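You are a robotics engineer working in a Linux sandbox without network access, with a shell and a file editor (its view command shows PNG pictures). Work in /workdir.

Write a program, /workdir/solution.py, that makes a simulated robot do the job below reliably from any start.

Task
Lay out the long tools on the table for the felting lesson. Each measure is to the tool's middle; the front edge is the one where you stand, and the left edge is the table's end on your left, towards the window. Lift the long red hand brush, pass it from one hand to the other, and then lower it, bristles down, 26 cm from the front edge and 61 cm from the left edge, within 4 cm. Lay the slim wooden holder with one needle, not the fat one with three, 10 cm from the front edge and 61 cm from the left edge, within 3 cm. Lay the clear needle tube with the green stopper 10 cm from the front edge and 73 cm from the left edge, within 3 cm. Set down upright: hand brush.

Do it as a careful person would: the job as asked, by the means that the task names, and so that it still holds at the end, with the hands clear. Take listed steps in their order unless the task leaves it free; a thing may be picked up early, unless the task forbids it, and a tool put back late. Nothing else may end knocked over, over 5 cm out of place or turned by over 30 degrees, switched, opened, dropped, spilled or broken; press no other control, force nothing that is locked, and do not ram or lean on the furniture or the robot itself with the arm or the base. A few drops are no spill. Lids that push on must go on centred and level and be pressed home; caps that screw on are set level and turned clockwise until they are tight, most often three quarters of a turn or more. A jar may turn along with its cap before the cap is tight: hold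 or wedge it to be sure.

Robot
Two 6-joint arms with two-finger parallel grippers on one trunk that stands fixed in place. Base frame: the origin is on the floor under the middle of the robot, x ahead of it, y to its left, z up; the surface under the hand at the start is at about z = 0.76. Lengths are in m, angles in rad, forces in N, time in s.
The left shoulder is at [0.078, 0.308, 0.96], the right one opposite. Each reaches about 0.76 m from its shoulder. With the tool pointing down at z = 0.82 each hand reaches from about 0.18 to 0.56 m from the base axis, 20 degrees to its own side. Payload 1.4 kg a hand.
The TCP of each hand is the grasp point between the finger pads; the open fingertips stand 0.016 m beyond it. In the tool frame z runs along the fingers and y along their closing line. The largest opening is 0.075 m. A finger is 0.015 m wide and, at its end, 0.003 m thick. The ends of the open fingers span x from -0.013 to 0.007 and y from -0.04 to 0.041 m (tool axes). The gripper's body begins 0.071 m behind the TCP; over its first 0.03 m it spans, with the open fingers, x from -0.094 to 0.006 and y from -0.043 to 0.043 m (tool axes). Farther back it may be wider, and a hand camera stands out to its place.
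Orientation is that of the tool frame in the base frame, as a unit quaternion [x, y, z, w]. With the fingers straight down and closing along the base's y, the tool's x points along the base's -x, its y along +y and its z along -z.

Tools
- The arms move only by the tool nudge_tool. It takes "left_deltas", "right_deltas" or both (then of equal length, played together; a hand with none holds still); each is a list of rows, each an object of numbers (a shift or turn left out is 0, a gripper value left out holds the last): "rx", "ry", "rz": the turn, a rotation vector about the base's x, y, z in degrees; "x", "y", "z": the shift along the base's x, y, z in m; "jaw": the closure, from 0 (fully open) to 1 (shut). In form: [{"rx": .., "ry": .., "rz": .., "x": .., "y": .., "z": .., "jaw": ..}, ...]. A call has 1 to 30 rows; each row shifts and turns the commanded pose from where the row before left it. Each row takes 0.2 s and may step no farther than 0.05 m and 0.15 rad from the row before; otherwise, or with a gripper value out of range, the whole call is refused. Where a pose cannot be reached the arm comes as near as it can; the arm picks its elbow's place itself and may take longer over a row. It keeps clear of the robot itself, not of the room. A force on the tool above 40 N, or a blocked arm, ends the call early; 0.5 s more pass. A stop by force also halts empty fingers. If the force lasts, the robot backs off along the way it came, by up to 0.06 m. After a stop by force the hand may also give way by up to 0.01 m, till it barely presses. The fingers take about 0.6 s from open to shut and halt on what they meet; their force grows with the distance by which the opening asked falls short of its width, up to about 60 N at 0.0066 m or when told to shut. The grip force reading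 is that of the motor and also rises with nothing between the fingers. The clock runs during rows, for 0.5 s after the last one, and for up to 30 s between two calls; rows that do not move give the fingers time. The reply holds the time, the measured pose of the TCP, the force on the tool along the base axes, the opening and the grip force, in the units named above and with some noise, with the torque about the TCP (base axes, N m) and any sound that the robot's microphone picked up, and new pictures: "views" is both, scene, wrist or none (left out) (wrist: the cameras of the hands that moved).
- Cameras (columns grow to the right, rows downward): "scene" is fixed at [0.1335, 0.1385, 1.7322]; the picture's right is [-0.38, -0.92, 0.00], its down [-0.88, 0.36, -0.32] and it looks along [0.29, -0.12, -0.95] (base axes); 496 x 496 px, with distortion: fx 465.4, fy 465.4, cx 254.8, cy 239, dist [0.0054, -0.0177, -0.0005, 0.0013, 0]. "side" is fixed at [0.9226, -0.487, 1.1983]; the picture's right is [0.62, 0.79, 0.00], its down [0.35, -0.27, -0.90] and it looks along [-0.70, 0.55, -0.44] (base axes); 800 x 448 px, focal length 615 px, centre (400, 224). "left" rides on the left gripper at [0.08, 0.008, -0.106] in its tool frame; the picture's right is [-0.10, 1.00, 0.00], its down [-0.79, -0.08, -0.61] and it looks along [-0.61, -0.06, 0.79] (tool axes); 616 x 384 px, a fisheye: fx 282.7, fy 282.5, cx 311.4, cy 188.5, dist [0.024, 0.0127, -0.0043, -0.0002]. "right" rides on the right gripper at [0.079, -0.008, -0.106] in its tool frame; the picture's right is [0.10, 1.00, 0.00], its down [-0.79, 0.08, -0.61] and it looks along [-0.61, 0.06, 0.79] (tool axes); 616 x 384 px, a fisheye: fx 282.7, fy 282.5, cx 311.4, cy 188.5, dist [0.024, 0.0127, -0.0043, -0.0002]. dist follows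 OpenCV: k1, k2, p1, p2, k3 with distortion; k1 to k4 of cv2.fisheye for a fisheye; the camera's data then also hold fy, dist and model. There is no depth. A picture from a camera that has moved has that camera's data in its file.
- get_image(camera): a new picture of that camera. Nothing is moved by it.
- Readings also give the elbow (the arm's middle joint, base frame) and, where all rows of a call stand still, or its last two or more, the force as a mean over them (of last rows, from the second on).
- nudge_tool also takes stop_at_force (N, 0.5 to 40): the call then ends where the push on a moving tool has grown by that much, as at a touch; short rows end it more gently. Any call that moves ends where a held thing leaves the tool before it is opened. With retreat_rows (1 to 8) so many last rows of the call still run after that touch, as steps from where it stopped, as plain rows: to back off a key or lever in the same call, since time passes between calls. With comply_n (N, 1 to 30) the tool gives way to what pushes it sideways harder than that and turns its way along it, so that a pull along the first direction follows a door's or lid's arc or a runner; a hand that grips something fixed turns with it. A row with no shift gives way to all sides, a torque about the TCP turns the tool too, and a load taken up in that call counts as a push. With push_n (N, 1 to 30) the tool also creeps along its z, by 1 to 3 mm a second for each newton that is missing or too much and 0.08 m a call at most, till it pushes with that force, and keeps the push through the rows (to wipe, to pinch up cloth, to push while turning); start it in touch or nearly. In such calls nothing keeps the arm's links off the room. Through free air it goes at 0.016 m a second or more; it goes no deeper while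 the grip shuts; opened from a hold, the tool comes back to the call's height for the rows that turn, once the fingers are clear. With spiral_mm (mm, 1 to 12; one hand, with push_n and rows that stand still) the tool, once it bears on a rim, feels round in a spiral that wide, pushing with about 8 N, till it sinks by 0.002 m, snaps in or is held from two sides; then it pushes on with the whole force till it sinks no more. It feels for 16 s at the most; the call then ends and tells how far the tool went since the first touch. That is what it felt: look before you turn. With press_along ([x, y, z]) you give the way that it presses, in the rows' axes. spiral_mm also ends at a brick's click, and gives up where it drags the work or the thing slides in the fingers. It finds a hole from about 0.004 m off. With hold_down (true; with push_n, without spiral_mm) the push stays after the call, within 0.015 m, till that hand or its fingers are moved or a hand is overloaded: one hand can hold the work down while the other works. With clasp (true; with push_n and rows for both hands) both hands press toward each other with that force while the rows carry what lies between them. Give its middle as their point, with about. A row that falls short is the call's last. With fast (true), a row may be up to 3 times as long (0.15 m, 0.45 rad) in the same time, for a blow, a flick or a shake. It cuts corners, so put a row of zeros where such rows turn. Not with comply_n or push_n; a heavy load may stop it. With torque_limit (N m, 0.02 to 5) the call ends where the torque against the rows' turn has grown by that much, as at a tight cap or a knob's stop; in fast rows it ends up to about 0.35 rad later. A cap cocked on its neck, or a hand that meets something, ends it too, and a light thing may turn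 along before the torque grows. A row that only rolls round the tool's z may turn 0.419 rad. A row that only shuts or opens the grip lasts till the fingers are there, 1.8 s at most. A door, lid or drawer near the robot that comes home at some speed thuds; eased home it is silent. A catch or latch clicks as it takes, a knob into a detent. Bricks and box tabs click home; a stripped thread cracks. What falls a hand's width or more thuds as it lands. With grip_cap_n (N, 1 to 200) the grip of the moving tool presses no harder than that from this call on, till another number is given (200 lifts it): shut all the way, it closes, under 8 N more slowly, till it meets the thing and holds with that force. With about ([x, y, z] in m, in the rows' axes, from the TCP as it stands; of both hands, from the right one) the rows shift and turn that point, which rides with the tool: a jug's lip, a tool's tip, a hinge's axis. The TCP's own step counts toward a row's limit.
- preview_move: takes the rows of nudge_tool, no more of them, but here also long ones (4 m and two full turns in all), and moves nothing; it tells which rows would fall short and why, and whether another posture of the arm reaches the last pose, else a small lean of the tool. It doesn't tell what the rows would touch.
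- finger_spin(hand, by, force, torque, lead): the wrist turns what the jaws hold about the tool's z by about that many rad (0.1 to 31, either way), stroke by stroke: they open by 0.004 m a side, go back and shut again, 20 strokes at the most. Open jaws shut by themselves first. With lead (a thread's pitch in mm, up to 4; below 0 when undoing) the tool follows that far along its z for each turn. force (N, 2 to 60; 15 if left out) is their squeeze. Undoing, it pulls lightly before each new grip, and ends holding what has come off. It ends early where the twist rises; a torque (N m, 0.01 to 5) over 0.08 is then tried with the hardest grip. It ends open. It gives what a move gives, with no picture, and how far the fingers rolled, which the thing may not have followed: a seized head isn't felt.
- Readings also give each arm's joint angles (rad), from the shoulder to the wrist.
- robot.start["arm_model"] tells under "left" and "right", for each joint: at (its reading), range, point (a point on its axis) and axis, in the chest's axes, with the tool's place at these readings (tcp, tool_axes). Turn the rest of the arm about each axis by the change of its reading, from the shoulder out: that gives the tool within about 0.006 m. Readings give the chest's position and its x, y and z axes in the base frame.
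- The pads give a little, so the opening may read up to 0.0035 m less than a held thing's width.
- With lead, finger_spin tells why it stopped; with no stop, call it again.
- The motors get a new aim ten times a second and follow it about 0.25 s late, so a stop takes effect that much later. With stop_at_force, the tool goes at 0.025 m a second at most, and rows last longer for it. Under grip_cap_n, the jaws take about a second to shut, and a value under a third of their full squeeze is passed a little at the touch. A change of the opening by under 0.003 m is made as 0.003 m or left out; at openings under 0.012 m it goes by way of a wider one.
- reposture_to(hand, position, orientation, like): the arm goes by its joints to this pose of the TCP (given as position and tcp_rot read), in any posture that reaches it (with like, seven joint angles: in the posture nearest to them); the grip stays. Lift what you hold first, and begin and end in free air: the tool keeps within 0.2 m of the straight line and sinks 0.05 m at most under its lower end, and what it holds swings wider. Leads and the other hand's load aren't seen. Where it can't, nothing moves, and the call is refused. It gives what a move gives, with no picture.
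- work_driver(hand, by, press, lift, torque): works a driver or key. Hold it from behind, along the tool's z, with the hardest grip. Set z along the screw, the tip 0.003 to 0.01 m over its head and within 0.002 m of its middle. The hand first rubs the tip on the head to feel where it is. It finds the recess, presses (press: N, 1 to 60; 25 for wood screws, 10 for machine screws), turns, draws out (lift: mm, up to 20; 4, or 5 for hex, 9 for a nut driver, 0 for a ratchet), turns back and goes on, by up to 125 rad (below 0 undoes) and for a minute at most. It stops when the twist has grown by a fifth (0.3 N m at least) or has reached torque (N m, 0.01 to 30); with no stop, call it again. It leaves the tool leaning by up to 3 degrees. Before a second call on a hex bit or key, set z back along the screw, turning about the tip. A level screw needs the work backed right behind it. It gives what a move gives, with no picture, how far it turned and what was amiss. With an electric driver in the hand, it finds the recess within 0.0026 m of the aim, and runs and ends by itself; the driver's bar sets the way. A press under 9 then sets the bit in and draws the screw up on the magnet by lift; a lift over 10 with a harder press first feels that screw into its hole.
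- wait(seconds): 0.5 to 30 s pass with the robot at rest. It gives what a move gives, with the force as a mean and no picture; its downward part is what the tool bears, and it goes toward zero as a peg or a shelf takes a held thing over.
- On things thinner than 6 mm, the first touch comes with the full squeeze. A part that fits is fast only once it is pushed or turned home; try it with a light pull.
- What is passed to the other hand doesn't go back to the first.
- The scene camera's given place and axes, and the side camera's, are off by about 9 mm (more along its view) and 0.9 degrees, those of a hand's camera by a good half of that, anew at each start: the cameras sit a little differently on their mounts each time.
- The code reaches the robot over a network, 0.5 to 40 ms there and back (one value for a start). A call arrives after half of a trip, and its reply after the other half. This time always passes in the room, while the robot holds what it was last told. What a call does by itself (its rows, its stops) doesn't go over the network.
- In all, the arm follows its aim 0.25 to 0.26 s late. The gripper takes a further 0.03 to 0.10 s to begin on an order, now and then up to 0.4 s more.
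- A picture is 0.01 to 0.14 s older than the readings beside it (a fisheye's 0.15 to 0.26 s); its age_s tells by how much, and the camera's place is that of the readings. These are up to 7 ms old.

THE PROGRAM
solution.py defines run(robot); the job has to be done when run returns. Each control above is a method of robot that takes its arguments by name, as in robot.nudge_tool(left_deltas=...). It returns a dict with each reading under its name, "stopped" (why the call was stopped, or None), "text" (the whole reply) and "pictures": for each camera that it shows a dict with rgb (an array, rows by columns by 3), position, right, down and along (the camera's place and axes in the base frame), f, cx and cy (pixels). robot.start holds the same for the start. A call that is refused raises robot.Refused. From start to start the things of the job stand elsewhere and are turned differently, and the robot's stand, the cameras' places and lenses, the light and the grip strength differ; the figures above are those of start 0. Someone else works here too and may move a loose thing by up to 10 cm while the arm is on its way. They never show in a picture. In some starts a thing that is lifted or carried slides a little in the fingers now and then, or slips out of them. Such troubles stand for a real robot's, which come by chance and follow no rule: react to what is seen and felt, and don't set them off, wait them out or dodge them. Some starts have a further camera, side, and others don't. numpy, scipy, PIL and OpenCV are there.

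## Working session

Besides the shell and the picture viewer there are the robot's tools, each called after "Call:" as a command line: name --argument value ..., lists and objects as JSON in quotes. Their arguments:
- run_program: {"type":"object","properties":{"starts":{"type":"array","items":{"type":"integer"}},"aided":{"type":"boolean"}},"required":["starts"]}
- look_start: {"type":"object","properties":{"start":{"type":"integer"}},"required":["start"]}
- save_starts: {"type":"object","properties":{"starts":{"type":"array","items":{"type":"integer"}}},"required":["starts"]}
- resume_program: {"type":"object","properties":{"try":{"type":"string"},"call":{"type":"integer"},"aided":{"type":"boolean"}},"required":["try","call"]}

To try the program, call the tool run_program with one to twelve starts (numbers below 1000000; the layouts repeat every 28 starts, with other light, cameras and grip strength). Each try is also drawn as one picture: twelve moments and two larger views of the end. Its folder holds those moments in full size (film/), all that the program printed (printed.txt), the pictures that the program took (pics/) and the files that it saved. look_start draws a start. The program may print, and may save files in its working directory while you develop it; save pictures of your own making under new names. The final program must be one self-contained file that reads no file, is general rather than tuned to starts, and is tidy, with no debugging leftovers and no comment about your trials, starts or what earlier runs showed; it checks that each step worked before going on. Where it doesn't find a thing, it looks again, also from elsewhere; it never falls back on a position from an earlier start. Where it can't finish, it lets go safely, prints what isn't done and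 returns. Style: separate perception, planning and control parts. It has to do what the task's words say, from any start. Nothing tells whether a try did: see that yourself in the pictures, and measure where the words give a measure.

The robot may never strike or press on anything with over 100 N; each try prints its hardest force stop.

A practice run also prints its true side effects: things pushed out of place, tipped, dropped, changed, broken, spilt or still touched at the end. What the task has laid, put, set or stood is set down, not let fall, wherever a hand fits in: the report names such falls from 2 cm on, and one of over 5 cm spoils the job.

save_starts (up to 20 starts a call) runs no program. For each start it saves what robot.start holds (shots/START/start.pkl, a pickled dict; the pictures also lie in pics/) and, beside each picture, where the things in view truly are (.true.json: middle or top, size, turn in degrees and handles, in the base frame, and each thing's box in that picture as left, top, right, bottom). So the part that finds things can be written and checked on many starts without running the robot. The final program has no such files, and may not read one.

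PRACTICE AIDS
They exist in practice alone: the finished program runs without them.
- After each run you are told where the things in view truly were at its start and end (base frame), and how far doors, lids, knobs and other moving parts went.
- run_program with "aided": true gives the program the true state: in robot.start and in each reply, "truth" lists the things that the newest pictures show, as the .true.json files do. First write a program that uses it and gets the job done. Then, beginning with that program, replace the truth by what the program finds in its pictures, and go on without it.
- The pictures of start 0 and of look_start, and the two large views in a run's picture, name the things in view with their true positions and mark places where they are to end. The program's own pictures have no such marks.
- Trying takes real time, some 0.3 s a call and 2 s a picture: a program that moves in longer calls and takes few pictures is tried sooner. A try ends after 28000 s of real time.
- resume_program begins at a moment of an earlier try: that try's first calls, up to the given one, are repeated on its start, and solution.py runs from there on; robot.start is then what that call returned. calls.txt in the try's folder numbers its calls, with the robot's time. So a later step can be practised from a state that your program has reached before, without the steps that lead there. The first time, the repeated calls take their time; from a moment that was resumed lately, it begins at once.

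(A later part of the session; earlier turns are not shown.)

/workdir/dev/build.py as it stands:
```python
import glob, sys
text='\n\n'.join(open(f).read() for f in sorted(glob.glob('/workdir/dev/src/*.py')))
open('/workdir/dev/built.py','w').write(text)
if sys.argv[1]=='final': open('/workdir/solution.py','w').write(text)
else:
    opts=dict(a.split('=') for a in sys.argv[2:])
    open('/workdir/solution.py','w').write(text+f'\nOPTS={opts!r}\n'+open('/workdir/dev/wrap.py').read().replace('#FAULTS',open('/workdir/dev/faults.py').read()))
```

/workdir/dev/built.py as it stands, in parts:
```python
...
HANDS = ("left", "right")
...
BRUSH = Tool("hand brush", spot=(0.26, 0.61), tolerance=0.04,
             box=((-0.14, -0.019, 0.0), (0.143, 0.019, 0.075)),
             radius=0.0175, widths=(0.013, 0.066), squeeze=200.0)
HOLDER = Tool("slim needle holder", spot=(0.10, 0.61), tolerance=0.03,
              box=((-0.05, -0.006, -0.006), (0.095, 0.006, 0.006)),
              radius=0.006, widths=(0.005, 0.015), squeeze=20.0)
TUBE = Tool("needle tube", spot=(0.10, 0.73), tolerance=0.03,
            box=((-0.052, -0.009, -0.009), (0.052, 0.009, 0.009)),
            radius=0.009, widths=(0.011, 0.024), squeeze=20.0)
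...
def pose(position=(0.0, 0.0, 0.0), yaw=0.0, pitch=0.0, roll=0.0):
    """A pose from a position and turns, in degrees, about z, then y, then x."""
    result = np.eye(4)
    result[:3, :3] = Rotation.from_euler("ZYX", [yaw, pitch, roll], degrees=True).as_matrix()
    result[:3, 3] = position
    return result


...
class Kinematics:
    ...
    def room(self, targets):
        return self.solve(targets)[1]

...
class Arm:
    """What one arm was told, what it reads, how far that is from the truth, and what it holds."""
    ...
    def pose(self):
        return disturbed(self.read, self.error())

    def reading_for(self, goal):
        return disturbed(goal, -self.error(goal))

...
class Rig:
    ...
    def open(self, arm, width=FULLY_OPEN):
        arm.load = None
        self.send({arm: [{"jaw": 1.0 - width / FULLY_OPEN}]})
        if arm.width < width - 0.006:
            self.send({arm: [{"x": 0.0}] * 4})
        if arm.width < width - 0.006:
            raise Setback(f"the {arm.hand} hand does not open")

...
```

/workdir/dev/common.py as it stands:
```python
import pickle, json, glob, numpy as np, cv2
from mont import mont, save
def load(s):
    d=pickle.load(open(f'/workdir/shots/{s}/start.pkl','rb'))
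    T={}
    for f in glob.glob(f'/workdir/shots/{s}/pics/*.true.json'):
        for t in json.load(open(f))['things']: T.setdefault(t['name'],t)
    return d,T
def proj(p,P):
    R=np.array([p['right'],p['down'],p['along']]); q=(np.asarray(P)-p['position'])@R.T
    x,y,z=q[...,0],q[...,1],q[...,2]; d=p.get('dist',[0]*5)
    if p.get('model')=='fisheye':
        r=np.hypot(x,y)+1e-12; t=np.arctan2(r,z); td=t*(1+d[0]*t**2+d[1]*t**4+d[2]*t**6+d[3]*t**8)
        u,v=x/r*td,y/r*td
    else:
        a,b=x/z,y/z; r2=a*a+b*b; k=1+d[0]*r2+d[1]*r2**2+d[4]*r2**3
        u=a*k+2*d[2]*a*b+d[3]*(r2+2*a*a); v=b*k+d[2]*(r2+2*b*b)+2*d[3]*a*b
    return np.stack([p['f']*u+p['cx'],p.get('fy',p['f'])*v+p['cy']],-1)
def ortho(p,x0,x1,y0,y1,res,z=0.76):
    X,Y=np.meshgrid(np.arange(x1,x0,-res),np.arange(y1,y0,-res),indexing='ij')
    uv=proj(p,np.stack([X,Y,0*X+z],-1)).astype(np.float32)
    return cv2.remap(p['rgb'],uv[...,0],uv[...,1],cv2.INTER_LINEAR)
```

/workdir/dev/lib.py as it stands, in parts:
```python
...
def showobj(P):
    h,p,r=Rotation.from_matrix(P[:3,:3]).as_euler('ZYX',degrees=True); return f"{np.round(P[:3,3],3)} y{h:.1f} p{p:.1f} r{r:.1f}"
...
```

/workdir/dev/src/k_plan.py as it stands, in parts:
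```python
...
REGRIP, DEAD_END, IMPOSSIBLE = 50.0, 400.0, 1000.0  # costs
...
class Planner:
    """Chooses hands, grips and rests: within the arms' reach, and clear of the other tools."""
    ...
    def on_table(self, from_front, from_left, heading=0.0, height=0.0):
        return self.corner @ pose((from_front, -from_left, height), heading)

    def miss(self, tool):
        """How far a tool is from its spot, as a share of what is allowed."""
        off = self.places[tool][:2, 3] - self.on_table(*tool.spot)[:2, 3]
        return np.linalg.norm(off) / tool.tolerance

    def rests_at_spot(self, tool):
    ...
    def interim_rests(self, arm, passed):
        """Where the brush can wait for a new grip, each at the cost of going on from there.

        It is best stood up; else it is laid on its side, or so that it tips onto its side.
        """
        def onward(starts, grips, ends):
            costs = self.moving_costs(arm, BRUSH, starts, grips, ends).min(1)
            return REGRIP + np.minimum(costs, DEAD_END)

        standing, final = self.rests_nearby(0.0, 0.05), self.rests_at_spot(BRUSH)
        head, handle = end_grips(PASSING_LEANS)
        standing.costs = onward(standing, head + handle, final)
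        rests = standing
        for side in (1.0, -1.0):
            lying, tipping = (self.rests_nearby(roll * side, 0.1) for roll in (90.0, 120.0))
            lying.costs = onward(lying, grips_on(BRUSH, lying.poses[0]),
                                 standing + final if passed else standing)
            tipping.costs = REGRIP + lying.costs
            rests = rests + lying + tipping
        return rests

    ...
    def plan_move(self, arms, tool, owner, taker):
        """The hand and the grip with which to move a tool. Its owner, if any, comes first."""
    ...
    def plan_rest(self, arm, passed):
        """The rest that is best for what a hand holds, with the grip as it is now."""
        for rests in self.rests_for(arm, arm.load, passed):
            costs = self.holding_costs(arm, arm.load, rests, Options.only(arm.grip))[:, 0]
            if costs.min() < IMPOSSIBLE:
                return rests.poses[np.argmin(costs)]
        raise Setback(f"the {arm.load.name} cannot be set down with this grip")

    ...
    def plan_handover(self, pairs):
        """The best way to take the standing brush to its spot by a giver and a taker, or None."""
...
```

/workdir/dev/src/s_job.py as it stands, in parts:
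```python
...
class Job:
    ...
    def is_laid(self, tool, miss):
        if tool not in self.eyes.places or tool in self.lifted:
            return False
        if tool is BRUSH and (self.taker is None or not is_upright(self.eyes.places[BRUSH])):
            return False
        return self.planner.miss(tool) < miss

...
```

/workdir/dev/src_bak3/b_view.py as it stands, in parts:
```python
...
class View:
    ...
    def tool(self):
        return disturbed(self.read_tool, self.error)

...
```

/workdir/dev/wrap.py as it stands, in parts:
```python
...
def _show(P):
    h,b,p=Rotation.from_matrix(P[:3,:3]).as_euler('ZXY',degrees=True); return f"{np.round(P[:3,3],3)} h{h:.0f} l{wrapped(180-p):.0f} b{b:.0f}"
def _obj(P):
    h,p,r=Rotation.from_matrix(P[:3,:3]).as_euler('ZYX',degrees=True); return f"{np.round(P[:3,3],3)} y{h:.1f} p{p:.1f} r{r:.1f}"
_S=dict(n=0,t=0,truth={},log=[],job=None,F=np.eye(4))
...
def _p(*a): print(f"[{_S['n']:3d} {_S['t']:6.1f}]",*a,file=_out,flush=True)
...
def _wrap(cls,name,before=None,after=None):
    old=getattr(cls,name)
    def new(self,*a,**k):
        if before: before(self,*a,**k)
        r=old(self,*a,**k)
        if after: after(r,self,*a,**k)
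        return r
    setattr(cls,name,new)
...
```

Call:
run_program --starts '[969209,458392,213218,828617,159351,840686,601368,114902]' --aided false

```text
start 969209: the program ran to its end; ended at 270 s after 147 calls; force stops 0; side effects: none; picture: runs/028_start969209/film.png
truly, at the start (base frame, m): hand brush middle [0.535, 0.203, 0.799], turned -100.0 degrees; craft table top [0.78, -0.15, 0.76], turned -90.0 degrees; slim wooden needle holder middle [0.38, -0.26, 0.766], turned 0.0 degrees; spare needle tube middle [0.476, -0.251, 0.769], turned -90.0 degrees; needle tube stopper middle [0.43, -0.251, 0.769], turned -90.0 degrees; needle peg middle [0.379, -0.304, 0.766], turned 0.0 degrees; spare felting needle middle [0.478, -0.249, 0.764], turned -90.0 degrees; kitchen scale tare button middle [0.614, 0.435, 0.779], slid to -0.0 (shut 0.0, open 0.002); lilac wool tuft middle [0.617, 0.35, 0.771]; tool drawer middle [0.499, 0.27, 0.664], slid to 0.0 (shut 0.0, open 0.3); punch cap middle [0.639, -0.277, 0.775], turned -85.0 degrees; clear needle guard middle [0.668, -0.095, 0.786], slid to -0.0 (shut 0.0, open 0.022); wooden holder handle middle [0.663, -0.249, 0.773], turned -90.0 degrees; guard lock collar middle [0.676, -0.105, 0.786], turned to -0.0 degrees (shut 0.0, open 60.0)
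truly, at the end (base frame, m): hand brush middle [0.55, -0.003, 0.799], turned 80.0 degrees; craft table top [0.78, -0.15, 0.76], turned -90.0 degrees; slim wooden needle holder middle [0.379, -0.004, 0.766], turned 89.0 degrees; spare needle tube middle [0.396, -0.122, 0.769], turned -91.0 degrees; needle tube stopper middle [0.349, -0.122, 0.769], turned -91.0 degrees; spare felting needle middle [0.397, -0.123, 0.765], turned -90.0 degrees; spare felting needle middle [0.397, -0.12, 0.764], turned -90.0 degrees; kitchen scale tare button middle [0.614, 0.435, 0.779], slid to -0.0 (shut 0.0, open 0.002); lilac wool tuft middle [0.617, 0.35, 0.771]; notions drawer middle [0.499, -0.57, 0.664], slid to 0.0 (shut 0.0, open 0.3); punch cap middle [0.639, -0.277, 0.775], turned -85.0 degrees
truly, parts that move: kitchen scale tare button slides from 0 (shut) to 2 (open) mm: -0 at the start, -0 to -0 on the way, -0 at the end; tool drawer slides from 0 (shut) to 300 (open) mm: 0 at the start, 0 to 0 on the way, 0 at the end; clear needle guard slides from 0 (shut) to 22 (open) mm: -0 at the start, -0 to -0 on the way, -0 at the end; guard lock collar turns from 0 (shut) to 60 (open) degrees: -0 at the start, -0 to -0 on the way, -0 at the end; notions drawer slides from 0 (shut) to 300 (open) mm: 0 at the start, 0 to 0 on the way, 0 at the end
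Done: all three tools were seen in their places.

start 458392: the program ran to its end; ended at 209 s after 118 calls; force stops 0; side effects: none; picture: runs/028_start458392/film.png
truly, at the start (base frame, m): hand brush middle [0.46, 0.14, 0.799], turned 71.0 degrees; craft table top [0.83, -0.1, 0.76], turned -90.0 degrees; slim wooden needle holder middle [0.43, -0.21, 0.766], turned 0.0 degrees; spare needle tube middle [0.526, -0.201, 0.769], turned -90.0 degrees; needle peg middle [0.429, -0.254, 0.766], turned 0.0 degrees; short felting needle middle [0.43, -0.275, 0.766], turned 0.0 degrees; needle tube stopper middle [0.48, -0.201, 0.769], turned -90.0 degrees; spare felting needle middle [0.528, -0.199, 0.764], turned -90.0 degrees; spare felting needle middle [0.528, -0.201, 0.765], turned -89.0 degrees; tool drawer middle [0.549, 0.32, 0.664], slid to 0.0 (shut 0.0, open 0.3); kitchen scale tare button middle [0.664, 0.485, 0.779], slid to -0.0 (shut 0.0, open 0.002)
truly, at the end (base frame, m): hand brush middle [0.597, 0.051, 0.799], turned 110.0 degrees; craft table top [0.83, -0.1, 0.76], turned -90.0 degrees; slim wooden needle holder middle [0.429, 0.052, 0.766], turned 90.0 degrees; spare needle tube middle [0.444, -0.071, 0.769], turned -90.0 degrees; needle tube stopper middle [0.397, -0.071, 0.769], turned -90.0 degrees; spare felting needle middle [0.445, -0.072, 0.765], turned -90.0 degrees; spare felting needle middle [0.445, -0.069, 0.764], turned -90.0 degrees
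truly, parts that move: tool drawer slides from 0 (shut) to 300 (open) mm: 0 at the start, 0 to 0 on the way, 0 at the end; kitchen scale tare button slides from 0 (shut) to 2 (open) mm: -0 at the start, -0 to -0 on the way, -0 at the end; clear needle guard slides from 0 (shut) to 22 (open) mm: -0 at the start, -0 to -0 on the way, -0 at the end; guard lock collar turns from 0 (shut) to 60 (open) degrees: -0 at the start, -0 to -0 on the way, -0 at the end
Done: all three tools were seen in their places.

start 213218: the program ran to its end; ended at 217 s after 127 calls; force stops 0; side effects: none; picture: runs/028_start213218/film.png
truly, at the start (base frame, m): hand brush middle [0.449, 0.136, 0.799], turned 64.0 degrees; craft table top [0.73, -0.15, 0.76], turned -90.0 degrees; slim wooden needle holder middle [0.33, -0.26, 0.766], turned 0.0 degrees; spare needle tube middle [0.426, -0.251, 0.769], turned -90.0 degrees; needle tube stopper middle [0.38, -0.251, 0.769], turned -90.0 degrees; spare felting needle middle [0.428, -0.249, 0.764], turned -90.0 degrees; spare felting needle middle [0.428, -0.251, 0.765], turned -89.0 degrees; needle peg middle [0.329, -0.304, 0.766], turned 0.0 degrees; short felting needle middle [0.33, -0.325, 0.766], turned 0.0 degrees; punch cap middle [0.589, -0.277, 0.775], turned -85.0 degrees; wooden holder handle middle [0.613, -0.249, 0.773], turned -90.0 degrees; kitchen scale tare button middle [0.564, 0.435, 0.779], slid to -0.0 (shut 0.0, open 0.002); clear needle guard middle [0.618, -0.095, 0.786], slid to -0.0 (shut 0.0, open 0.022); guard lock collar middle [0.626, -0.105, 0.786], turned to -0.0 degrees (shut 0.0, open 60.0); lilac wool tuft middle [0.567, 0.35, 0.771]; seven-needle felting punch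 middle [0.644, -0.131, 0.786], turned 36.0 degrees
truly, at the end (base frame, m): hand brush middle [0.501, -0.007, 0.799], turned -90.0 degrees; craft table top [0.73, -0.15, 0.76], turned -90.0 degrees; slim wooden needle holder middle [0.33, -0.007, 0.766], turned 90.0 degrees; spare needle tube middle [0.342, -0.128, 0.769], turned -91.0 degrees; needle tube stopper middle [0.296, -0.127, 0.769], turned -91.0 degrees; spare felting needle middle [0.344, -0.129, 0.765], turned -91.0 degrees; spare felting needle middle [0.344, -0.126, 0.764], turned -90.0 degrees; kitchen scale tare button middle [0.564, 0.435, 0.779], slid to -0.0 (shut 0.0, open 0.002); lilac wool tuft middle [0.567, 0.35, 0.771]; punch cap middle [0.589, -0.277, 0.775], turned -85.0 degrees; white foam block middle [0.627, -0.403, 0.77]; wooden holder handle middle [0.613, -0.249, 0.773], turned -90.0 degrees; kitchen scale middle [0.65, 0.49, 0.769], turned -90.0 degrees
truly, parts that move: kitchen scale tare button slides from 0 (shut) to 2 (open) mm: -0 at the start, -0 to -0 on the way, -0 at the end; clear needle guard slides from 0 (shut) to 22 (open) mm: -0 at the start, -0 to -0 on the way, -0 at the end; guard lock collar turns from 0 (shut) to 60 (open) degrees: -0 at the start, -0 to -0 on the way, -0 at the end
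Done: all three tools were seen in their places.

start 828617: the program ran to its end; ended at 214 s after 127 calls; force stops 0; side effects: none; picture: runs/028_start828617/film.png
truly, at the start (base frame, m): hand brush middle [0.459, 0.141, 0.799], turned 64.0 degrees; craft table top [0.78, -0.1, 0.76], turned -90.0 degrees; slim wooden needle holder middle [0.38, -0.21, 0.766], turned 0.0 degrees; spare needle tube middle [0.476, -0.201, 0.769], turned -90.0 degrees; needle peg middle [0.379, -0.254, 0.766], turned 0.0 degrees; short felting needle middle [0.38, -0.275, 0.766], turned 0.0 degrees; needle tube stopper middle [0.43, -0.201, 0.769], turned -90.0 degrees; spare felting needle middle [0.478, -0.199, 0.764], turned -90.0 degrees; spare felting needle middle [0.478, -0.201, 0.765], turned -89.0 degrees; kitchen scale tare button middle [0.614, 0.485, 0.779], slid to -0.0 (shut 0.0, open 0.002); lilac wool tuft middle [0.617, 0.4, 0.771]; tool drawer middle [0.499, 0.32, 0.664], slid to 0.0 (shut 0.0, open 0.3); punch cap middle [0.639, -0.227, 0.775], turned -85.0 degrees; wooden holder handle middle [0.663, -0.199, 0.773], turned -90.0 degrees; clear needle guard middle [0.668, -0.045, 0.786], slid to -0.0 (shut 0.0, open 0.022)
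truly, at the end (base frame, m): hand brush middle [0.551, 0.054, 0.799], turned 100.0 degrees; craft table top [0.78, -0.1, 0.76], turned -90.0 degrees; slim wooden needle holder middle [0.378, 0.051, 0.766], turned 90.0 degrees; spare needle tube middle [0.393, -0.069, 0.769], turned -90.0 degrees; kitchen scale tare button middle [0.614, 0.485, 0.779], slid to -0.0 (shut 0.0, open 0.002); needle tube stopper middle [0.347, -0.069, 0.769], turned -90.0 degrees; lilac wool tuft middle [0.617, 0.4, 0.771]; notions drawer middle [0.499, -0.52, 0.664], slid to 0.0 (shut 0.0, open 0.3); spare felting needle middle [0.395, -0.069, 0.765], turned -90.0 degrees; spare felting needle middle [0.395, -0.067, 0.764], turned -90.0 degrees; tool drawer middle [0.499, 0.32, 0.664], slid to 0.0 (shut 0.0, open 0.3)
truly, parts that move: kitchen scale tare button slides from 0 (shut) to 2 (open) mm: -0 at the start, -0 to -0 on the way, -0 at the end; tool drawer slides from 0 (shut) to 300 (open) mm: 0 at the start, 0 to 0 on the way, 0 at the end; clear needle guard slides from 0 (shut) to 22 (open) mm: -0 at the start, -0 to -0 on the way, -0 at the end; notions drawer slides from 0 (shut) to 300 (open) mm: 0 at the start, 0 to 0 on the way, 0 at the end; guard lock collar turns from 0 (shut) to 60 (open) degrees: -0 at the start, -0 to -0 on the way, -0 at the end
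Done: all three tools were seen in their places.

start 159351: the program ran to its end; ended at 201 s after 117 calls; force stops 0; side effects: none; picture: runs/028_start159351/film.png
truly, at the start (base frame, m): hand brush middle [0.372, 0.111, 0.799], turned 69.0 degrees; craft table top [0.73, -0.05, 0.76], turned -90.0 degrees; slim wooden needle holder middle [0.33, -0.16, 0.766], turned 0.0 degrees; spare needle tube middle [0.426, -0.151, 0.769], turned -90.0 degrees; needle peg middle [0.329, -0.204, 0.766], turned 0.0 degrees; needle tube stopper middle [0.38, -0.151, 0.769], turned -90.0 degrees; short felting needle middle [0.33, -0.225, 0.766], turned 0.0 degrees; spare felting needle middle [0.428, -0.151, 0.765], turned -89.0 degrees; spare felting needle middle [0.428, -0.149, 0.764], turned -90.0 degrees; punch cap middle [0.589, -0.177, 0.775], turned -85.0 degrees; clear needle guard middle [0.618, 0.005, 0.786], slid to -0.0 (shut 0.0, open 0.022); wooden holder handle middle [0.613, -0.149, 0.773], turned -90.0 degrees; guard lock collar middle [0.626, -0.005, 0.786], turned to -0.0 degrees (shut 0.0, open 60.0); wooden three-needle holder middle [0.645, -0.149, 0.773], turned -90.0 degrees; seven-needle felting punch middle [0.644, -0.031, 0.786], turned 36.0 degrees; white foam block middle [0.627, -0.303, 0.77]
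truly, at the end (base frame, m): hand brush middle [0.498, 0.101, 0.799], turned 90.0 degrees; craft table top [0.73, -0.05, 0.76], turned -90.0 degrees; slim wooden needle holder middle [0.332, 0.099, 0.766], turned 90.0 degrees; spare needle tube middle [0.344, -0.021, 0.769], turned -90.0 degrees; kitchen scale tare button middle [0.564, 0.535, 0.779], slid to -0.0 (shut 0.0, open 0.002); lilac wool tuft middle [0.567, 0.45, 0.771]; tool drawer middle [0.449, 0.37, 0.664], slid to 0.0 (shut 0.0, open 0.3); white foam block middle [0.627, -0.303, 0.77]; yellow wool tuft middle [0.621, 0.38, 0.769]; needle tube stopper middle [0.297, -0.022, 0.769], turned -90.0 degrees; punch cap middle [0.589, -0.177, 0.775], turned -85.0 degrees; spare felting needle middle [0.345, -0.022, 0.765], turned -89.0 degrees; needle peg middle [0.375, 0.099, 0.766], turned 90.0 degrees; spare felting needle middle [0.345, -0.019, 0.764], turned -90.0 degrees; short felting needle middle [0.396, 0.1, 0.766], turned 90.0 degrees
truly, parts that move: clear needle guard slides from 0 (shut) to 22 (open) mm: -0 at the start, -0 to -0 on the way, -0 at the end; guard lock collar turns from 0 (shut) to 60 (open) degrees: -0 at the start, -0 to -0 on the way, -0 at the end; kitchen scale tare button slides from 0 (shut) to 2 (open) mm: -0 at the start, -0 to -0 on the way, -0 at the end; tool drawer slides from 0 (shut) to 300 (open) mm: 0 at the start, 0 to 0 on the way, 0 at the end
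Done: all three tools were seen in their places.

start 840686: the program ran to its end; ended at 228 s after 129 calls; force stops 0; side effects: none; picture: runs/028_start840686/film.png
truly, at the start (base frame, m): hand brush middle [0.473, 0.381, 0.799], turned -68.0 degrees; craft table top [0.78, -0.05, 0.76], turned -90.0 degrees; slim wooden needle holder middle [0.38, -0.16, 0.766], turned 0.0 degrees; spare needle tube middle [0.476, -0.151, 0.769], turned -90.0 degrees; needle peg middle [0.379, -0.204, 0.766], turned 0.0 degrees; needle tube stopper middle [0.43, -0.151, 0.769], turned -90.0 degrees; short felting needle middle [0.38, -0.225, 0.766], turned 0.0 degrees; spare felting needle middle [0.478, -0.149, 0.764], turned -90.0 degrees; spare felting needle middle [0.478, -0.151, 0.765], turned -89.0 degrees; kitchen scale tare button middle [0.614, 0.535, 0.779], slid to -0.0 (shut 0.0, open 0.002); lilac wool tuft middle [0.617, 0.45, 0.771]; tool drawer middle [0.499, 0.37, 0.664], slid to 0.0 (shut 0.0, open 0.3); kitchen scale middle [0.7, 0.59, 0.769], turned -90.0 degrees; yellow wool tuft middle [0.671, 0.38, 0.769]; punch cap middle [0.639, -0.177, 0.775], turned -85.0 degrees
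truly, at the end (base frame, m): hand brush middle [0.549, 0.101, 0.799], turned -100.0 degrees; craft table top [0.78, -0.05, 0.76], turned -90.0 degrees; slim wooden needle holder middle [0.384, 0.105, 0.766], turned 90.0 degrees; spare needle tube middle [0.394, -0.016, 0.769], turned -89.0 degrees; notions drawer middle [0.499, -0.47, 0.664], slid to 0.0 (shut 0.0, open 0.3); lilac wool tuft middle [0.617, 0.45, 0.771]; tool drawer middle [0.499, 0.37, 0.664], slid to 0.0 (shut 0.0, open 0.3); kitchen scale tare button middle [0.614, 0.535, 0.779], slid to -0.0 (shut 0.0, open 0.002); needle peg middle [0.427, 0.104, 0.766], turned 90.0 degrees
truly, parts that move: kitchen scale tare button slides from 0 (shut) to 2 (open) mm: -0 at the start, -0 to -0 on the way, -0 at the end; tool drawer slides from 0 (shut) to 300 (open) mm: 0 at the start, 0 to 0 on the way, 0 at the end; notions drawer slides from 0 (shut) to 300 (open) mm: 0 at the start, 0 to 0 on the way, 0 at the end; clear needle guard slides from 0 (shut) to 22 (open) mm: -0 at the start, -0 to -0 on the way, -0 at the end; guard lock collar turns from 0 (shut) to 60 (open) degrees: -0 at the start, -0 to -0 on the way, -0 at the end
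Done: all three tools were seen in their places.

start 601368: the program ran to its end; ended at 223 s after 130 calls; force stops 0; side effects: none; picture: runs/028_start601368/film.png
truly, at the start (base frame, m): hand brush middle [0.451, 0.208, 0.799], turned 100.0 degrees; craft table top [0.83, -0.1, 0.76], turned -90.0 degrees; slim wooden needle holder middle [0.43, -0.21, 0.766], turned 0.0 degrees; spare needle tube middle [0.526, -0.201, 0.769], turned -90.0 degrees; needle peg middle [0.429, -0.254, 0.766], turned 0.0 degrees; short felting needle middle [0.43, -0.275, 0.766], turned 0.0 degrees; needle tube stopper middle [0.48, -0.201, 0.769], turned -90.0 degrees; spare felting needle middle [0.528, -0.199, 0.764], turned -90.0 degrees; spare felting needle middle [0.528, -0.201, 0.765], turned -89.0 degrees
truly, at the end (base frame, m): hand brush middle [0.601, 0.047, 0.799], turned 60.0 degrees; craft table top [0.83, -0.1, 0.76], turned -90.0 degrees; slim wooden needle holder middle [0.429, 0.049, 0.766], turned 90.0 degrees; spare needle tube middle [0.444, -0.072, 0.769], turned -90.0 degrees; needle tube stopper middle [0.398, -0.072, 0.769], turned -90.0 degrees; spare felting needle middle [0.446, -0.074, 0.765], turned -90.0 degrees; spare felting needle middle [0.446, -0.071, 0.765], turned -90.0 degrees
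truly, parts that move: kitchen scale tare button slides from 0 (shut) to 2 (open) mm: -0 at the start, -0 to -0 on the way, -0 at the end; clear needle guard slides from 0 (shut) to 22 (open) mm: -0 at the start, -0 to -0 on the way, -0 at the end; tool drawer slides from 0 (shut) to 300 (open) mm: 0 at the start, 0 to 0 on the way, 0 at the end; guard lock collar turns from 0 (shut) to 60 (open) degrees: -0 at the start, -0 to -0 on the way, -0 at the end
Done: all three tools were seen in their places.

start 114902: the program ran to its end; ended at 220 s after 132 calls; force stops 0; side effects: none; picture: runs/028_start114902/film.png
truly, at the start (base frame, m): hand brush middle [0.501, 0.101, 0.799], turned -155.0 degrees; slim wooden needle holder middle [0.43, -0.21, 0.766], turned 0.0 degrees; spare needle tube middle [0.526, -0.201, 0.769], turned -90.0 degrees; needle peg middle [0.429, -0.254, 0.766], turned 0.0 degrees; needle tube stopper middle [0.48, -0.201, 0.769], turned -90.0 degrees; spare felting needle middle [0.528, -0.199, 0.764], turned -90.0 degrees; spare felting needle middle [0.528, -0.201, 0.765], turned -89.0 degrees; tool drawer middle [0.549, 0.32, 0.664], slid to 0.0 (shut 0.0, open 0.3); kitchen scale tare button middle [0.664, 0.485, 0.779], slid to -0.0 (shut 0.0, open 0.002); lilac wool tuft middle [0.667, 0.4, 0.771]
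truly, at the end (base frame, m): hand brush middle [0.601, 0.053, 0.799], turned -79.0 degrees; craft table top [0.83, -0.1, 0.76], turned -90.0 degrees; slim wooden needle holder middle [0.428, 0.053, 0.766], turned 91.0 degrees; spare needle tube middle [0.443, -0.067, 0.769], turned -89.0 degrees; needle tube stopper middle [0.396, -0.067, 0.769], turned -89.0 degrees; spare felting needle middle [0.444, -0.067, 0.765], turned -89.0 degrees; spare felting needle middle [0.444, -0.064, 0.764], turned -89.0 degrees; notions drawer middle [0.549, -0.52, 0.664], slid to 0.0 (shut 0.0, open 0.3)
truly, parts that move: tool drawer slides from 0 (shut) to 300 (open) mm: 0 at the start, 0 to 0 on the way, 0 at the end; kitchen scale tare button slides from 0 (shut) to 2 (open) mm: -0 at the start, -0 to -0 on the way, -0 at the end; clear needle guard slides from 0 (shut) to 22 (open) mm: -0 at the start, -0 to -0 on the way, -0 at the end; guard lock collar turns from 0 (shut) to 60 (open) degrees: -0 at the start, -0 to -0 on the way, -0 at the end; notions drawer slides from 0 (shut) to 300 (open) mm: 0 at the start, 0 to 0 on the way, 0 at the end
Done: all three tools were seen in their places.
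```

View /workdir/runs/028_start969209/film.png

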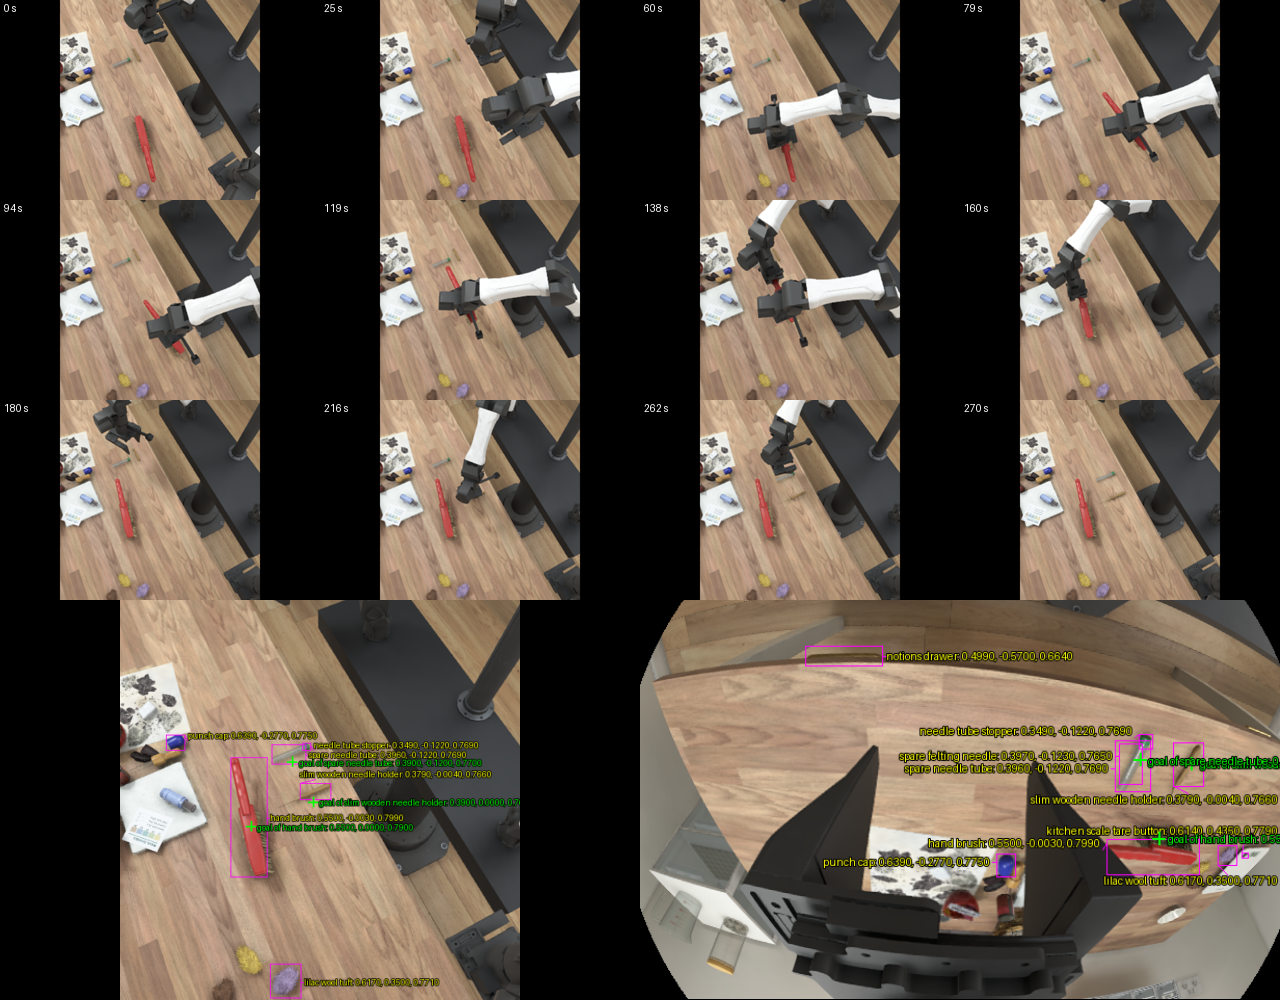

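```bash
cd /workdir/runs; for d in 028_*; do echo $d; cat $d/printed.txt; done; ls 028_start969209 028_start969209/film; cat 028_start969209/calls.txt | cut -c1-110 | sed -n 1,70p
```

```text
028_start114902
Done: all three tools were seen in their places.
028_start159351
Done: all three tools were seen in their places.
028_start213218
Done: all three tools were seen in their places.
028_start458392
Done: all three tools were seen in their places.
028_start601368
Done: all three tools were seen in their places.
028_start828617
Done: all three tools were seen in their places.
028_start840686
Done: all three tools were seen in their places.
028_start969209
Done: all three tools were seen in their places.
028_start969209:
calls.txt
film
film.png
pics
printed.txt
solution.py

028_start969209/film:
00_0s.png
01_25s.png
02_60s.png
03_79s.png
04_94s.png
05_119s.png
06_138s.png
07_160s.png
08_180s.png
09_216s.png
10_262s.png
11_270s.png
1 3.0 s nudge_tool
2 3.9 s nudge_tool
3 3.9 s get_image
4 7.1 s nudge_tool
5 8.1 s nudge_tool
6 12.0 s nudge_tool
7 12.9 s nudge_tool
8 25.0 s nudge_tool
9 26.3 s get_image
10 48.7 s nudge_tool
11 53.2 s nudge_tool
12 54.2 s nudge_tool
13 56.4 s nudge_tool
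14 57.3 s nudge_tool
15 59.1 s nudge_tool
16 60.4 s nudge_tool
17 61.3 s nudge_tool
18 62.1 s nudge_tool
19 62.8 s nudge_tool
20 63.5 s nudge_tool
21 64.3 s nudge_tool
22 65.7 s nudge_tool
23 72.5 s nudge_tool
24 79.0 s nudge_tool
25 80.7 s nudge_tool
26 81.6 s nudge_tool
27 83.0 s get_image
28 84.7 s nudge_tool
29 85.7 s nudge_tool
30 86.4 s nudge_tool
31 87.1 s nudge_tool
32 87.8 s nudge_tool
33 88.6 s nudge_tool
34 89.5 s nudge_tool
35 90.7 s nudge_tool
36 91.6 s nudge_tool
37 93.4 s nudge_tool
38 94.3 s nudge_tool
39 95.2 s nudge_tool
40 96.6 s get_image
41 101.6 s nudge_tool
42 102.5 s nudge_tool
43 104.8 s nudge_tool
44 105.7 s nudge_tool
45 107.7 s nudge_tool
46 109.3 s nudge_tool
47 110.0 s nudge_tool
48 110.9 s nudge_tool
49 111.7 s nudge_tool
50 112.4 s nudge_tool
51 113.1 s nudge_tool
52 114.7 s nudge_tool
53 119.2 s nudge_tool
54 124.3 s nudge_tool
55 125.3 s nudge_tool
56 126.7 s get_image
57 128.3 s nudge_tool
58 129.2 s nudge_tool
59 130.7 s get_image
60 132.5 s nudge_tool
61 133.4 s nudge_tool
62 134.9 s nudge_tool
63 135.8 s nudge_tool
64 137.6 s nudge_tool
65 138.5 s nudge_tool
66 140.1 s get_image
67 145.5 s nudge_tool
68 148.7 s nudge_tool
69 149.7 s nudge_tool
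70 151.2 s get_image
```

```bash
cd /workdir/dev; cat t14.py; cat lib.py; time python t14.py
```

```text
from lib import *
for s in range(28):
    d,T=load(s); c=T['craft table']['top']; C=pose((c[0]-0.49,c[1]+0.76,0.76))
    b=T['hand brush']; places={BRUSH:pose((*b['centre'][:2],0.76),b['yaw']),HOLDER:pose(T['slim wooden needle holder']['centre'],-90),TUBE:pose(T['spare needle tube']['centre'],0)}
    arms=[Arm(d,h) for h in HANDS]; P=Planner(C,places); t=time.time()
    p=P.plan_handover([arms,arms[::-1]])
    if p is None: print(s,'NONE'); continue
    p.taker.load,p.taker.grip=BRUSH,p.taker_grip; r=P.plan_rest(p.taker,True)
    print(s,p.giver.hand,'head' if p.giver_grip[0,3]>0 else 'handle',show(places[BRUSH]@p.giver_grip),'meet',showobj(p.meeting),'rest',show(r@p.taker_grip),round(r[0,3]-C[0,3],3),round(time.time()-t,1))
    places[BRUSH]=r
    for tool in (HOLDER,TUBE):
        t=time.time(); a,g=P.plan_move(arms,tool,None,None); a.load,a.grip=tool,g; r=P.plan_rest(a,True); a.read=places[tool]@g
        if s<6 or s in(11,26): print('     ',tool.name,a.hand,show(places[tool]@g),'->',show(r@g),showobj(r),P.plan_lift(a,r),round(time.time()-t,1))
        places[tool]=r
for st in STANDS: print([np.round(a.kinematics.room([p]),2) for a,p in zip(arms,st)])
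import glob, time
from common import *
for f in sorted(glob.glob('/workdir/dev/src/*.py')): exec(compile(open(f).read(),f,'exec'))
np.set_printoptions(precision=3,suppress=True,linewidth=200)
def rd(r,h):
    P=pose(r[h+'_position']); P[:3,:3]=Rotation.from_quat(r[h+'_tcp_rot']).as_matrix(); return P
def mkview(r,c): return View(r['pictures'][c], rd(r,c) if c in HANDS else None)
def fmt(e): return f"{np.round(e[:3]*1000,1)} {np.round(np.degrees(e[3:]),1)}"
def top(im): return np.ascontiguousarray(im[::-1,::-1])
def show(P):
    h,b,p=Rotation.from_matrix(P[:3,:3]).as_euler('ZXY',degrees=True); return f"{np.round(P[:3,3],3)} h{h:.0f} l{wrapped(180-p):.0f} b{b:.0f}"
def showobj(P):
    h,p,r=Rotation.from_matrix(P[:3,:3]).as_euler('ZYX',degrees=True); return f"{np.round(P[:3,3],3)} y{h:.1f} p{p:.1f} r{r:.1f}"
def loadlook(run,n):
    D=pickle.load(open(f'/workdir/runs/{run}/look{n:03d}.pkl','rb')); V=[]
    for d in D['views']:
        v=View.__new__(View); v.__dict__.update(d); v.rgb=v.rgb.astype(np.float32); v.colours=Colours(v); V.append(v)
    M=TableMap(); m=pickle.load(open(f'/workdir/runs/{run}/map.pkl','rb')); M.total,M.weight,M.on_table=m['total'],m['weight'],m['on_table']; M.corner=m['corner']
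    return D,V,M
0 left handle [0.438 0.19  0.824] h-52 l22 b0 meet [0.47 0.05 0.86] y-90.0 p0.0 r0.0 rest [ 0.537 -0.074  0.813] h80 l29 b0 0.26 0.6
      slim needle holder right [ 0.38  -0.257  0.777] h-90 l10 b0 -> [0.387 0.    0.777] h-0 l10 b0 [0.39  0.    0.766] y0.0 p0.0 r0.0 0.1 1.0
      needle tube right [ 0.473 -0.25   0.777] h-0 l10 b0 -> [ 0.387 -0.12   0.777] h-0 l10 b0 [ 0.39  -0.12   0.769] y0.0 p0.0 r0.0 0.04 1.0
1 right handle [ 0.453 -0.033  0.824] h91 l22 b0 meet [ 0.47 -0.05  0.86] y90.0 p0.0 r0.0 rest [0.537 0.074 0.813] h-80 l29 b0 0.26 0.7
      slim needle holder right [ 0.38  -0.257  0.777] h-90 l10 b0 -> [0.387 0.    0.777] h-0 l10 b0 [0.39  0.    0.766] y0.0 p0.0 r0.0 0.04 1.3
      needle tube right [ 0.473 -0.251  0.777] h-0 l10 b0 -> [ 0.387 -0.12   0.777] h-0 l10 b0 [ 0.39  -0.12   0.769] y0.0 p0.0 r0.0 0.04 1.3
2 right head [0.491 0.065 0.813] h-4 l36 b0 meet [0.48 0.05 0.86] y-90.0 p0.0 r0.0 rest [0.581 0.102 0.824] h-70 l36 b0 0.26 0.7
      slim needle holder right [ 0.43  -0.207  0.777] h-90 l17 b0 -> [0.437 0.05  0.777] h-0 l17 b0 [0.44  0.05  0.766] y0.0 p0.0 r0.0 0.04 1.3
      needle tube right [ 0.523 -0.201  0.777] h-0 l10 b0 -> [ 0.437 -0.07   0.777] h-0 l10 b0 [ 0.44  -0.07   0.769] y0.0 p0.0 r0.0 0.04 1.3
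3 right handle [0.352 0.06  0.824] h69 l22 b0 meet [0.42 0.05 0.86] y90.0 p0.0 r0.0 rest [0.5   0.175 0.813] h-90 l22 b0 0.26 0.7
      slim needle holder left [ 0.33  -0.157  0.777] h-90 l24 b0 -> [0.337 0.1   0.777] h-0 l24 b0 [0.34  0.1   0.766] y0.0 p0.0 r0.0 0.04 1.3
      needle tube right [ 0.423 -0.151  0.777] h-0 l10 b0 -> [ 0.337 -0.02   0.777] h-0 l10 b0 [ 0.34  -0.02   0.769] y0.0 p0.0 r0.0 0.04 1.3
4 right handle [0.442 0.088 0.824] h71 l29 b0 meet [0.48 0.   0.86] y90.0 p0.0 r0.0 rest [0.574 0.12  0.813] h-70 l29 b0 0.26 0.7
      slim needle holder right [ 0.43  -0.207  0.777] h-90 l17 b0 -> [0.437 0.05  0.777] h-0 l17 b0 [0.44  0.05  0.766] y0.0 p0.0 r0.0 0.04 1.3
      needle tube right [ 0.523 -0.201  0.777] h-0 l10 b0 -> [ 0.437 -0.07   0.777] h-0 l10 b0 [ 0.44  -0.07   0.769] y0.0 p0.0 r0.0 0.04 1.4
5 right handle [ 0.345 -0.093  0.824] h46 l22 b0 meet [ 0.47 -0.05  0.86] y90.0 p0.0 r0.0 rest [0.537 0.074 0.813] h-80 l29 b0 0.26 0.7
      slim needle holder right [ 0.38  -0.257  0.777] h-90 l10 b0 -> [0.387 0.    0.777] h-0 l10 b0 [0.39  0.    0.766] y0.0 p0.0 r0.0 0.04 1.3
      needle tube right [ 0.473 -0.251  0.777] h-0 l10 b0 -> [ 0.387 -0.12   0.777] h-0 l10 b0 [ 0.39  -0.12   0.769] y0.0 p0.0 r0.0 0.04 1.3
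6 right handle [0.421 0.013 0.824] h34 l29 b0 meet [0.47 0.   0.86] y90.0 p0.0 r0.0 rest [0.537 0.124 0.813] h-80 l22 b0 0.26 0.7
7 left handle [0.361 0.306 0.824] h-36 l22 b0 meet [0.42 0.05 0.86] y-90.0 p0.0 r0.0 rest [ 0.5   -0.025  0.813] h90 l22 b0 0.26 0.7
8 left head [0.429 0.253 0.813] h-63 l22 b0 meet [0.47 0.05 0.86] y90.0 p0.0 r0.0 rest [ 0.54  -0.004  0.824] h80 l36 b0 0.26 0.7
9 right handle [0.498 0.047 0.824] h69 l29 b0 meet [0.47 0.   0.86] y90.0 p0.0 r0.0 rest [0.537 0.074 0.813] h-80 l22 b0 0.26 0.7
10 right handle [0.337 0.076 0.824] h3 l36 b0 meet [0.47 0.05 0.86] y90.0 p0.0 r0.0 rest [0.537 0.174 0.813] h-80 l22 b0 0.26 0.6
11 left handle [0.493 0.25  0.824] h-54 l22 b0 meet [0.48 0.05 0.86] y-90.0 p0.0 r0.0 rest [ 0.574 -0.07   0.813] h70 l36 b0 0.26 0.7
      slim needle holder right [ 0.43  -0.257  0.777] h-90 l10 b0 -> [0.437 0.    0.777] h-0 l10 b0 [0.44  0.    0.766] y0.0 p0.0 r0.0 0.1 1.4
      needle tube right [ 0.523 -0.251  0.777] h-0 l10 b0 -> [ 0.437 -0.12   0.777] h-0 l10 b0 [ 0.44  -0.12   0.769] y0.0 p0.0 r0.0 0.04 1.3
12 left head [0.438 0.282 0.813] h-80 l22 b0 meet [0.48 0.05 0.86] y90.0 p0.0 r0.0 rest [0.572 0.002 0.824] h60 l36 b0 0.26 0.7
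13 right handle [0.435 0.092 0.824] h64 l29 b0 meet [0.47 0.   0.86] y90.0 p0.0 r0.0 rest [0.537 0.124 0.813] h-80 l22 b0 0.26 0.7
14 left handle [0.452 0.432 0.824] h-68 l22 b-0 meet [0.47 0.05 0.86] y-90.0 p0.0 r0.0 rest [0.524 0.03  0.813] h70 l36 b0 0.26 0.7
15 left head [0.27  0.245 0.813] h55 l22 b0 meet [0.42 0.05 0.86] y90.0 p0.0 r0.0 rest [ 0.49  -0.004  0.824] h80 l22 b0 0.26 0.7
16 right head [0.43  0.045 0.813] h85 l22 b0 meet [0.47 0.   0.86] y-90.0 p0.0 r0.0 rest [0.54  0.104 0.824] h-80 l29 b0 0.26 0.7
17 left handle [0.545 0.257 0.824] h-100 l22 b-0 meet [0.47 0.05 0.86] y-90.0 p0.0 r0.0 rest [ 0.537 -0.074  0.813] h80 l29 b0 0.26 0.7
18 right head [0.433 0.069 0.813] h25 l22 b0 meet [0.48 0.   0.86] y-90.0 p0.0 r0.0 rest [0.581 0.102 0.824] h-70 l36 b0 0.26 0.7
19 left handle [0.418 0.158 0.824] h-68 l22 b-0 meet [0.47 0.05 0.86] y-90.0 p0.0 r0.0 rest [ 0.537 -0.024  0.813] h80 l29 b0 0.26 0.7
20 left handle [0.342 0.235 0.824] h-4 l22 b0 meet [0.47 0.05 0.86] y-90.0 p0.0 r0.0 rest [ 0.537 -0.024  0.813] h80 l29 b0 0.26 0.7
21 left head [0.475 0.186 0.813] h-51 l22 b0 meet [0.47 0.   0.86] y90.0 p0.0 r0.0 rest [ 0.54  -0.054  0.824] h80 l29 b0 0.26 0.7
22 right head [ 0.473 -0.002  0.813] h68 l22 b0 meet [0.47 0.   0.86] y-90.0 p0.0 r0.0 rest [0.54  0.054 0.824] h-80 l29 b0 0.26 0.7
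23 left handle [0.438 0.123 0.824] h37 l22 b0 meet [0.47 0.05 0.86] y-90.0 p0.0 r0.0 rest [ 0.537 -0.024  0.813] h80 l29 b0 0.26 0.7
24 left head [0.382 0.124 0.813] h-34 l22 b0 meet [0.47 0.05 0.86] y90.0 p0.0 r0.0 rest [ 0.54  -0.004  0.824] h80 l36 b0 0.26 0.7
25 left head [0.491 0.167 0.813] h-82 l22 b0 meet [0.47 0.05 0.86] y90.0 p0.0 r0.0 rest [ 0.54  -0.004  0.824] h80 l36 b0 0.26 0.7
26 left handle [0.425 0.087 0.824] h64 l22 b0 meet [0.42 0.05 0.86] y-90.0 p0.0 r0.0 rest [ 0.5   -0.075  0.813] h90 l22 b0 0.26 0.7
      slim needle holder right [ 0.33  -0.257  0.777] h-90 l10 b0 -> [0.337 0.    0.777] h-0 l10 b0 [0.34  0.    0.766] y0.0 p0.0 r0.0 0.04 1.4
      needle tube right [ 0.423 -0.251  0.777] h-0 l10 b0 -> [ 0.337 -0.12   0.777] h-0 l10 b0 [ 0.34  -0.12   0.769] y0.0 p0.0 r0.0 0.04 1.3
27 right head [0.386 0.048 0.813] h93 l22 b0 meet [0.48 0.   0.86] y-90.0 p0.0 r0.0 rest [0.581 0.102 0.824] h-70 l36 b0 0.26 0.7
[array([0.16]), array([0.17])]
[array([0.09]), array([0.23])]
[array([0.24]), array([0.15])]
[array([0.38]), array([0.28])]
[array([0.36]), array([0.29])]
real	1m31.587s
user	1m30.159s
sys	0m1.515s
```

```bash
cd /workdir/dev; python - <<'E'
p='src/k_plan.py'
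s=open(p).read()
old='''        standing.costs = onward(standing, head + handle, final)
        rests = standing
'''
new='''        standing.costs = onward(standing, head + handle, final)
        if not passed:  # its own spot is kept for after the pass
            standing.costs += REGRIP * (self.miss(BRUSH, standing.poses) < 1.6)
        rests = standing
'''
assert old in s
s=s.replace(old,new)
old='''    def miss(self, tool):
        """How far a tool is from its spot, as a share of what is allowed."""
        off = self.places[tool][:2, 3] - self.on_table(*tool.spot)[:2, 3]
        return np.linalg.norm(off) / tool.tolerance
'''
new='''    def miss(self, tool, places):
        """How far places are from a tool's spot, as a share of what is allowed."""
        off = places[..., :2, 3] - self.on_table(*tool.spot)[:2, 3]
        return np.linalg.norm(off, axis=-1) / tool.tolerance
'''
assert old in s
s=s.replace(old,new)
open(p,'w').write(s)
p='src/s_job.py'
s=open(p).read()
old="return self.planner.miss(tool) < miss"
assert old in s
s=s.replace(old,"return self.planner.miss(tool, self.eyes.places[tool]) < miss")
open(p,'w').write(s)
E
grep -n "\.miss(" -r src wrap.py faults.py
cat > t33.py <<'E'
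from lib import *
rng=np.random.default_rng(0)
for s in range(28):
    d,T=load(s); c=T['craft table']['top']; C=pose((c[0]-0.49,c[1]+0.76,0.76))
    b=T['hand brush']; places={BRUSH:pose((*b['centre'][:2],0.76),b['yaw']),HOLDER:pose(T['slim wooden needle holder']['centre'],-90),TUBE:pose(T['spare needle tube']['centre'],0)}
    arms=[Arm(d,h) for h in HANDS]; out=[]
    for k in range(6):
        for a in arms: a.bias=np.array([rng.normal(0,0.005,3),np.radians(rng.normal(0,2.5,3))])
        P=Planner(C,dict(places)); p=P.plan_handover([arms,arms[::-1]])
        if p is None:
            a,g=P.plan_move(arms,BRUSH,None,None); a.load,a.grip=BRUSH,g; r=P.plan_rest(a,False); a.load=None
            P.places[BRUSH]=r; q=P.plan_handover([(a,arms[1-arms.index(a)])])
            out.append(f"[via {a.hand} {showobj(r)} miss {P.miss(BRUSH,r):.1f} {'ok' if q else 'NONE'}]")
        else: out.append(f"{p.giver.kinematics.room([p.giver.reading_for(places[BRUSH]@p.giver_grip)])[0]:.2f}")
    print(s,*out,flush=True)
E
time python t33.py
```

```text
src/s_job.py:69:        return self.planner.miss(tool, self.eyes.places[tool]) < miss
src/k_plan.py:204:            standing.costs += REGRIP * (self.miss(BRUSH, standing.poses) < 1.6)
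0 0.59 0.57 0.55 0.61 0.58 0.57
1 0.42 0.40 0.36 0.39 0.43 0.31
2 0.22 0.23 0.13 0.13 0.10 0.20
3 0.44 0.45 0.42 0.45 0.42 0.45
4 0.29 0.24 0.29 0.28 0.27 0.22
5 0.66 0.70 0.67 0.67 0.66 0.68
6 0.41 0.46 0.43 0.43 0.44 0.48
7 0.68 0.70 0.72 0.69 0.72 0.68
8 0.61 0.57 0.56 0.60 0.57 0.59
9 0.19 0.17 0.24 0.23 0.24 0.22
10 0.45 0.47 0.42 0.42 0.31 0.42
11 0.48 0.47 0.49 0.51 0.50 0.49
12 0.53 0.52 0.52 0.56 0.54 0.52
13 0.26 0.26 0.27 0.19 0.24 0.37
14 0.42 0.41 0.43 0.45 0.38 0.42
15 0.54 0.48 0.42 0.53 0.48 0.49
16 0.28 0.27 0.26 0.27 0.30 0.28
17 0.17 0.22 0.24 0.13 0.20 0.19
18 0.23 0.43 0.28 0.38 0.27 0.26
19 0.61 0.55 0.60 0.59 0.56 0.59
20 0.65 0.62 0.64 0.67 0.65 0.56
21 0.50 0.51 0.49 0.52 0.52 0.46
22 0.34 0.30 0.33 0.25 0.25 0.30
23 0.47 0.46 0.22 0.44 0.46 0.45
24 0.63 0.64 0.67 0.67 0.62 0.66
25 0.38 0.35 0.38 0.38 0.41 0.40
26 0.17 0.35 0.37 0.25 0.36 0.33
27 0.61 0.39 0.37 0.39 0.41 0.59
real	1m51.113s
user	1m49.244s
sys	0m1.760s
```

```bash
cd /workdir/dev; cat >> wrap.py <<'E'
def _ph(r,p,pairs):
    _p('  handover plan',None if r is None else (r.giver.hand,_show(r.giver_grip),_obj(r.meeting),_show(r.taker_grip)),'brush',_obj(p.places[BRUSH]))
    pickle.dump(dict(corner=p.corner,places={t.name:x for t,x in p.places.items()},bias={a.hand:a.bias for pr in pairs for a in pr}),open(f"plan{_S['n']:03d}.pkl",'wb'))
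_wrap(Planner,'plan_handover',after=_ph)
E
python build.py dev only=0
```

```text
(no output)
```

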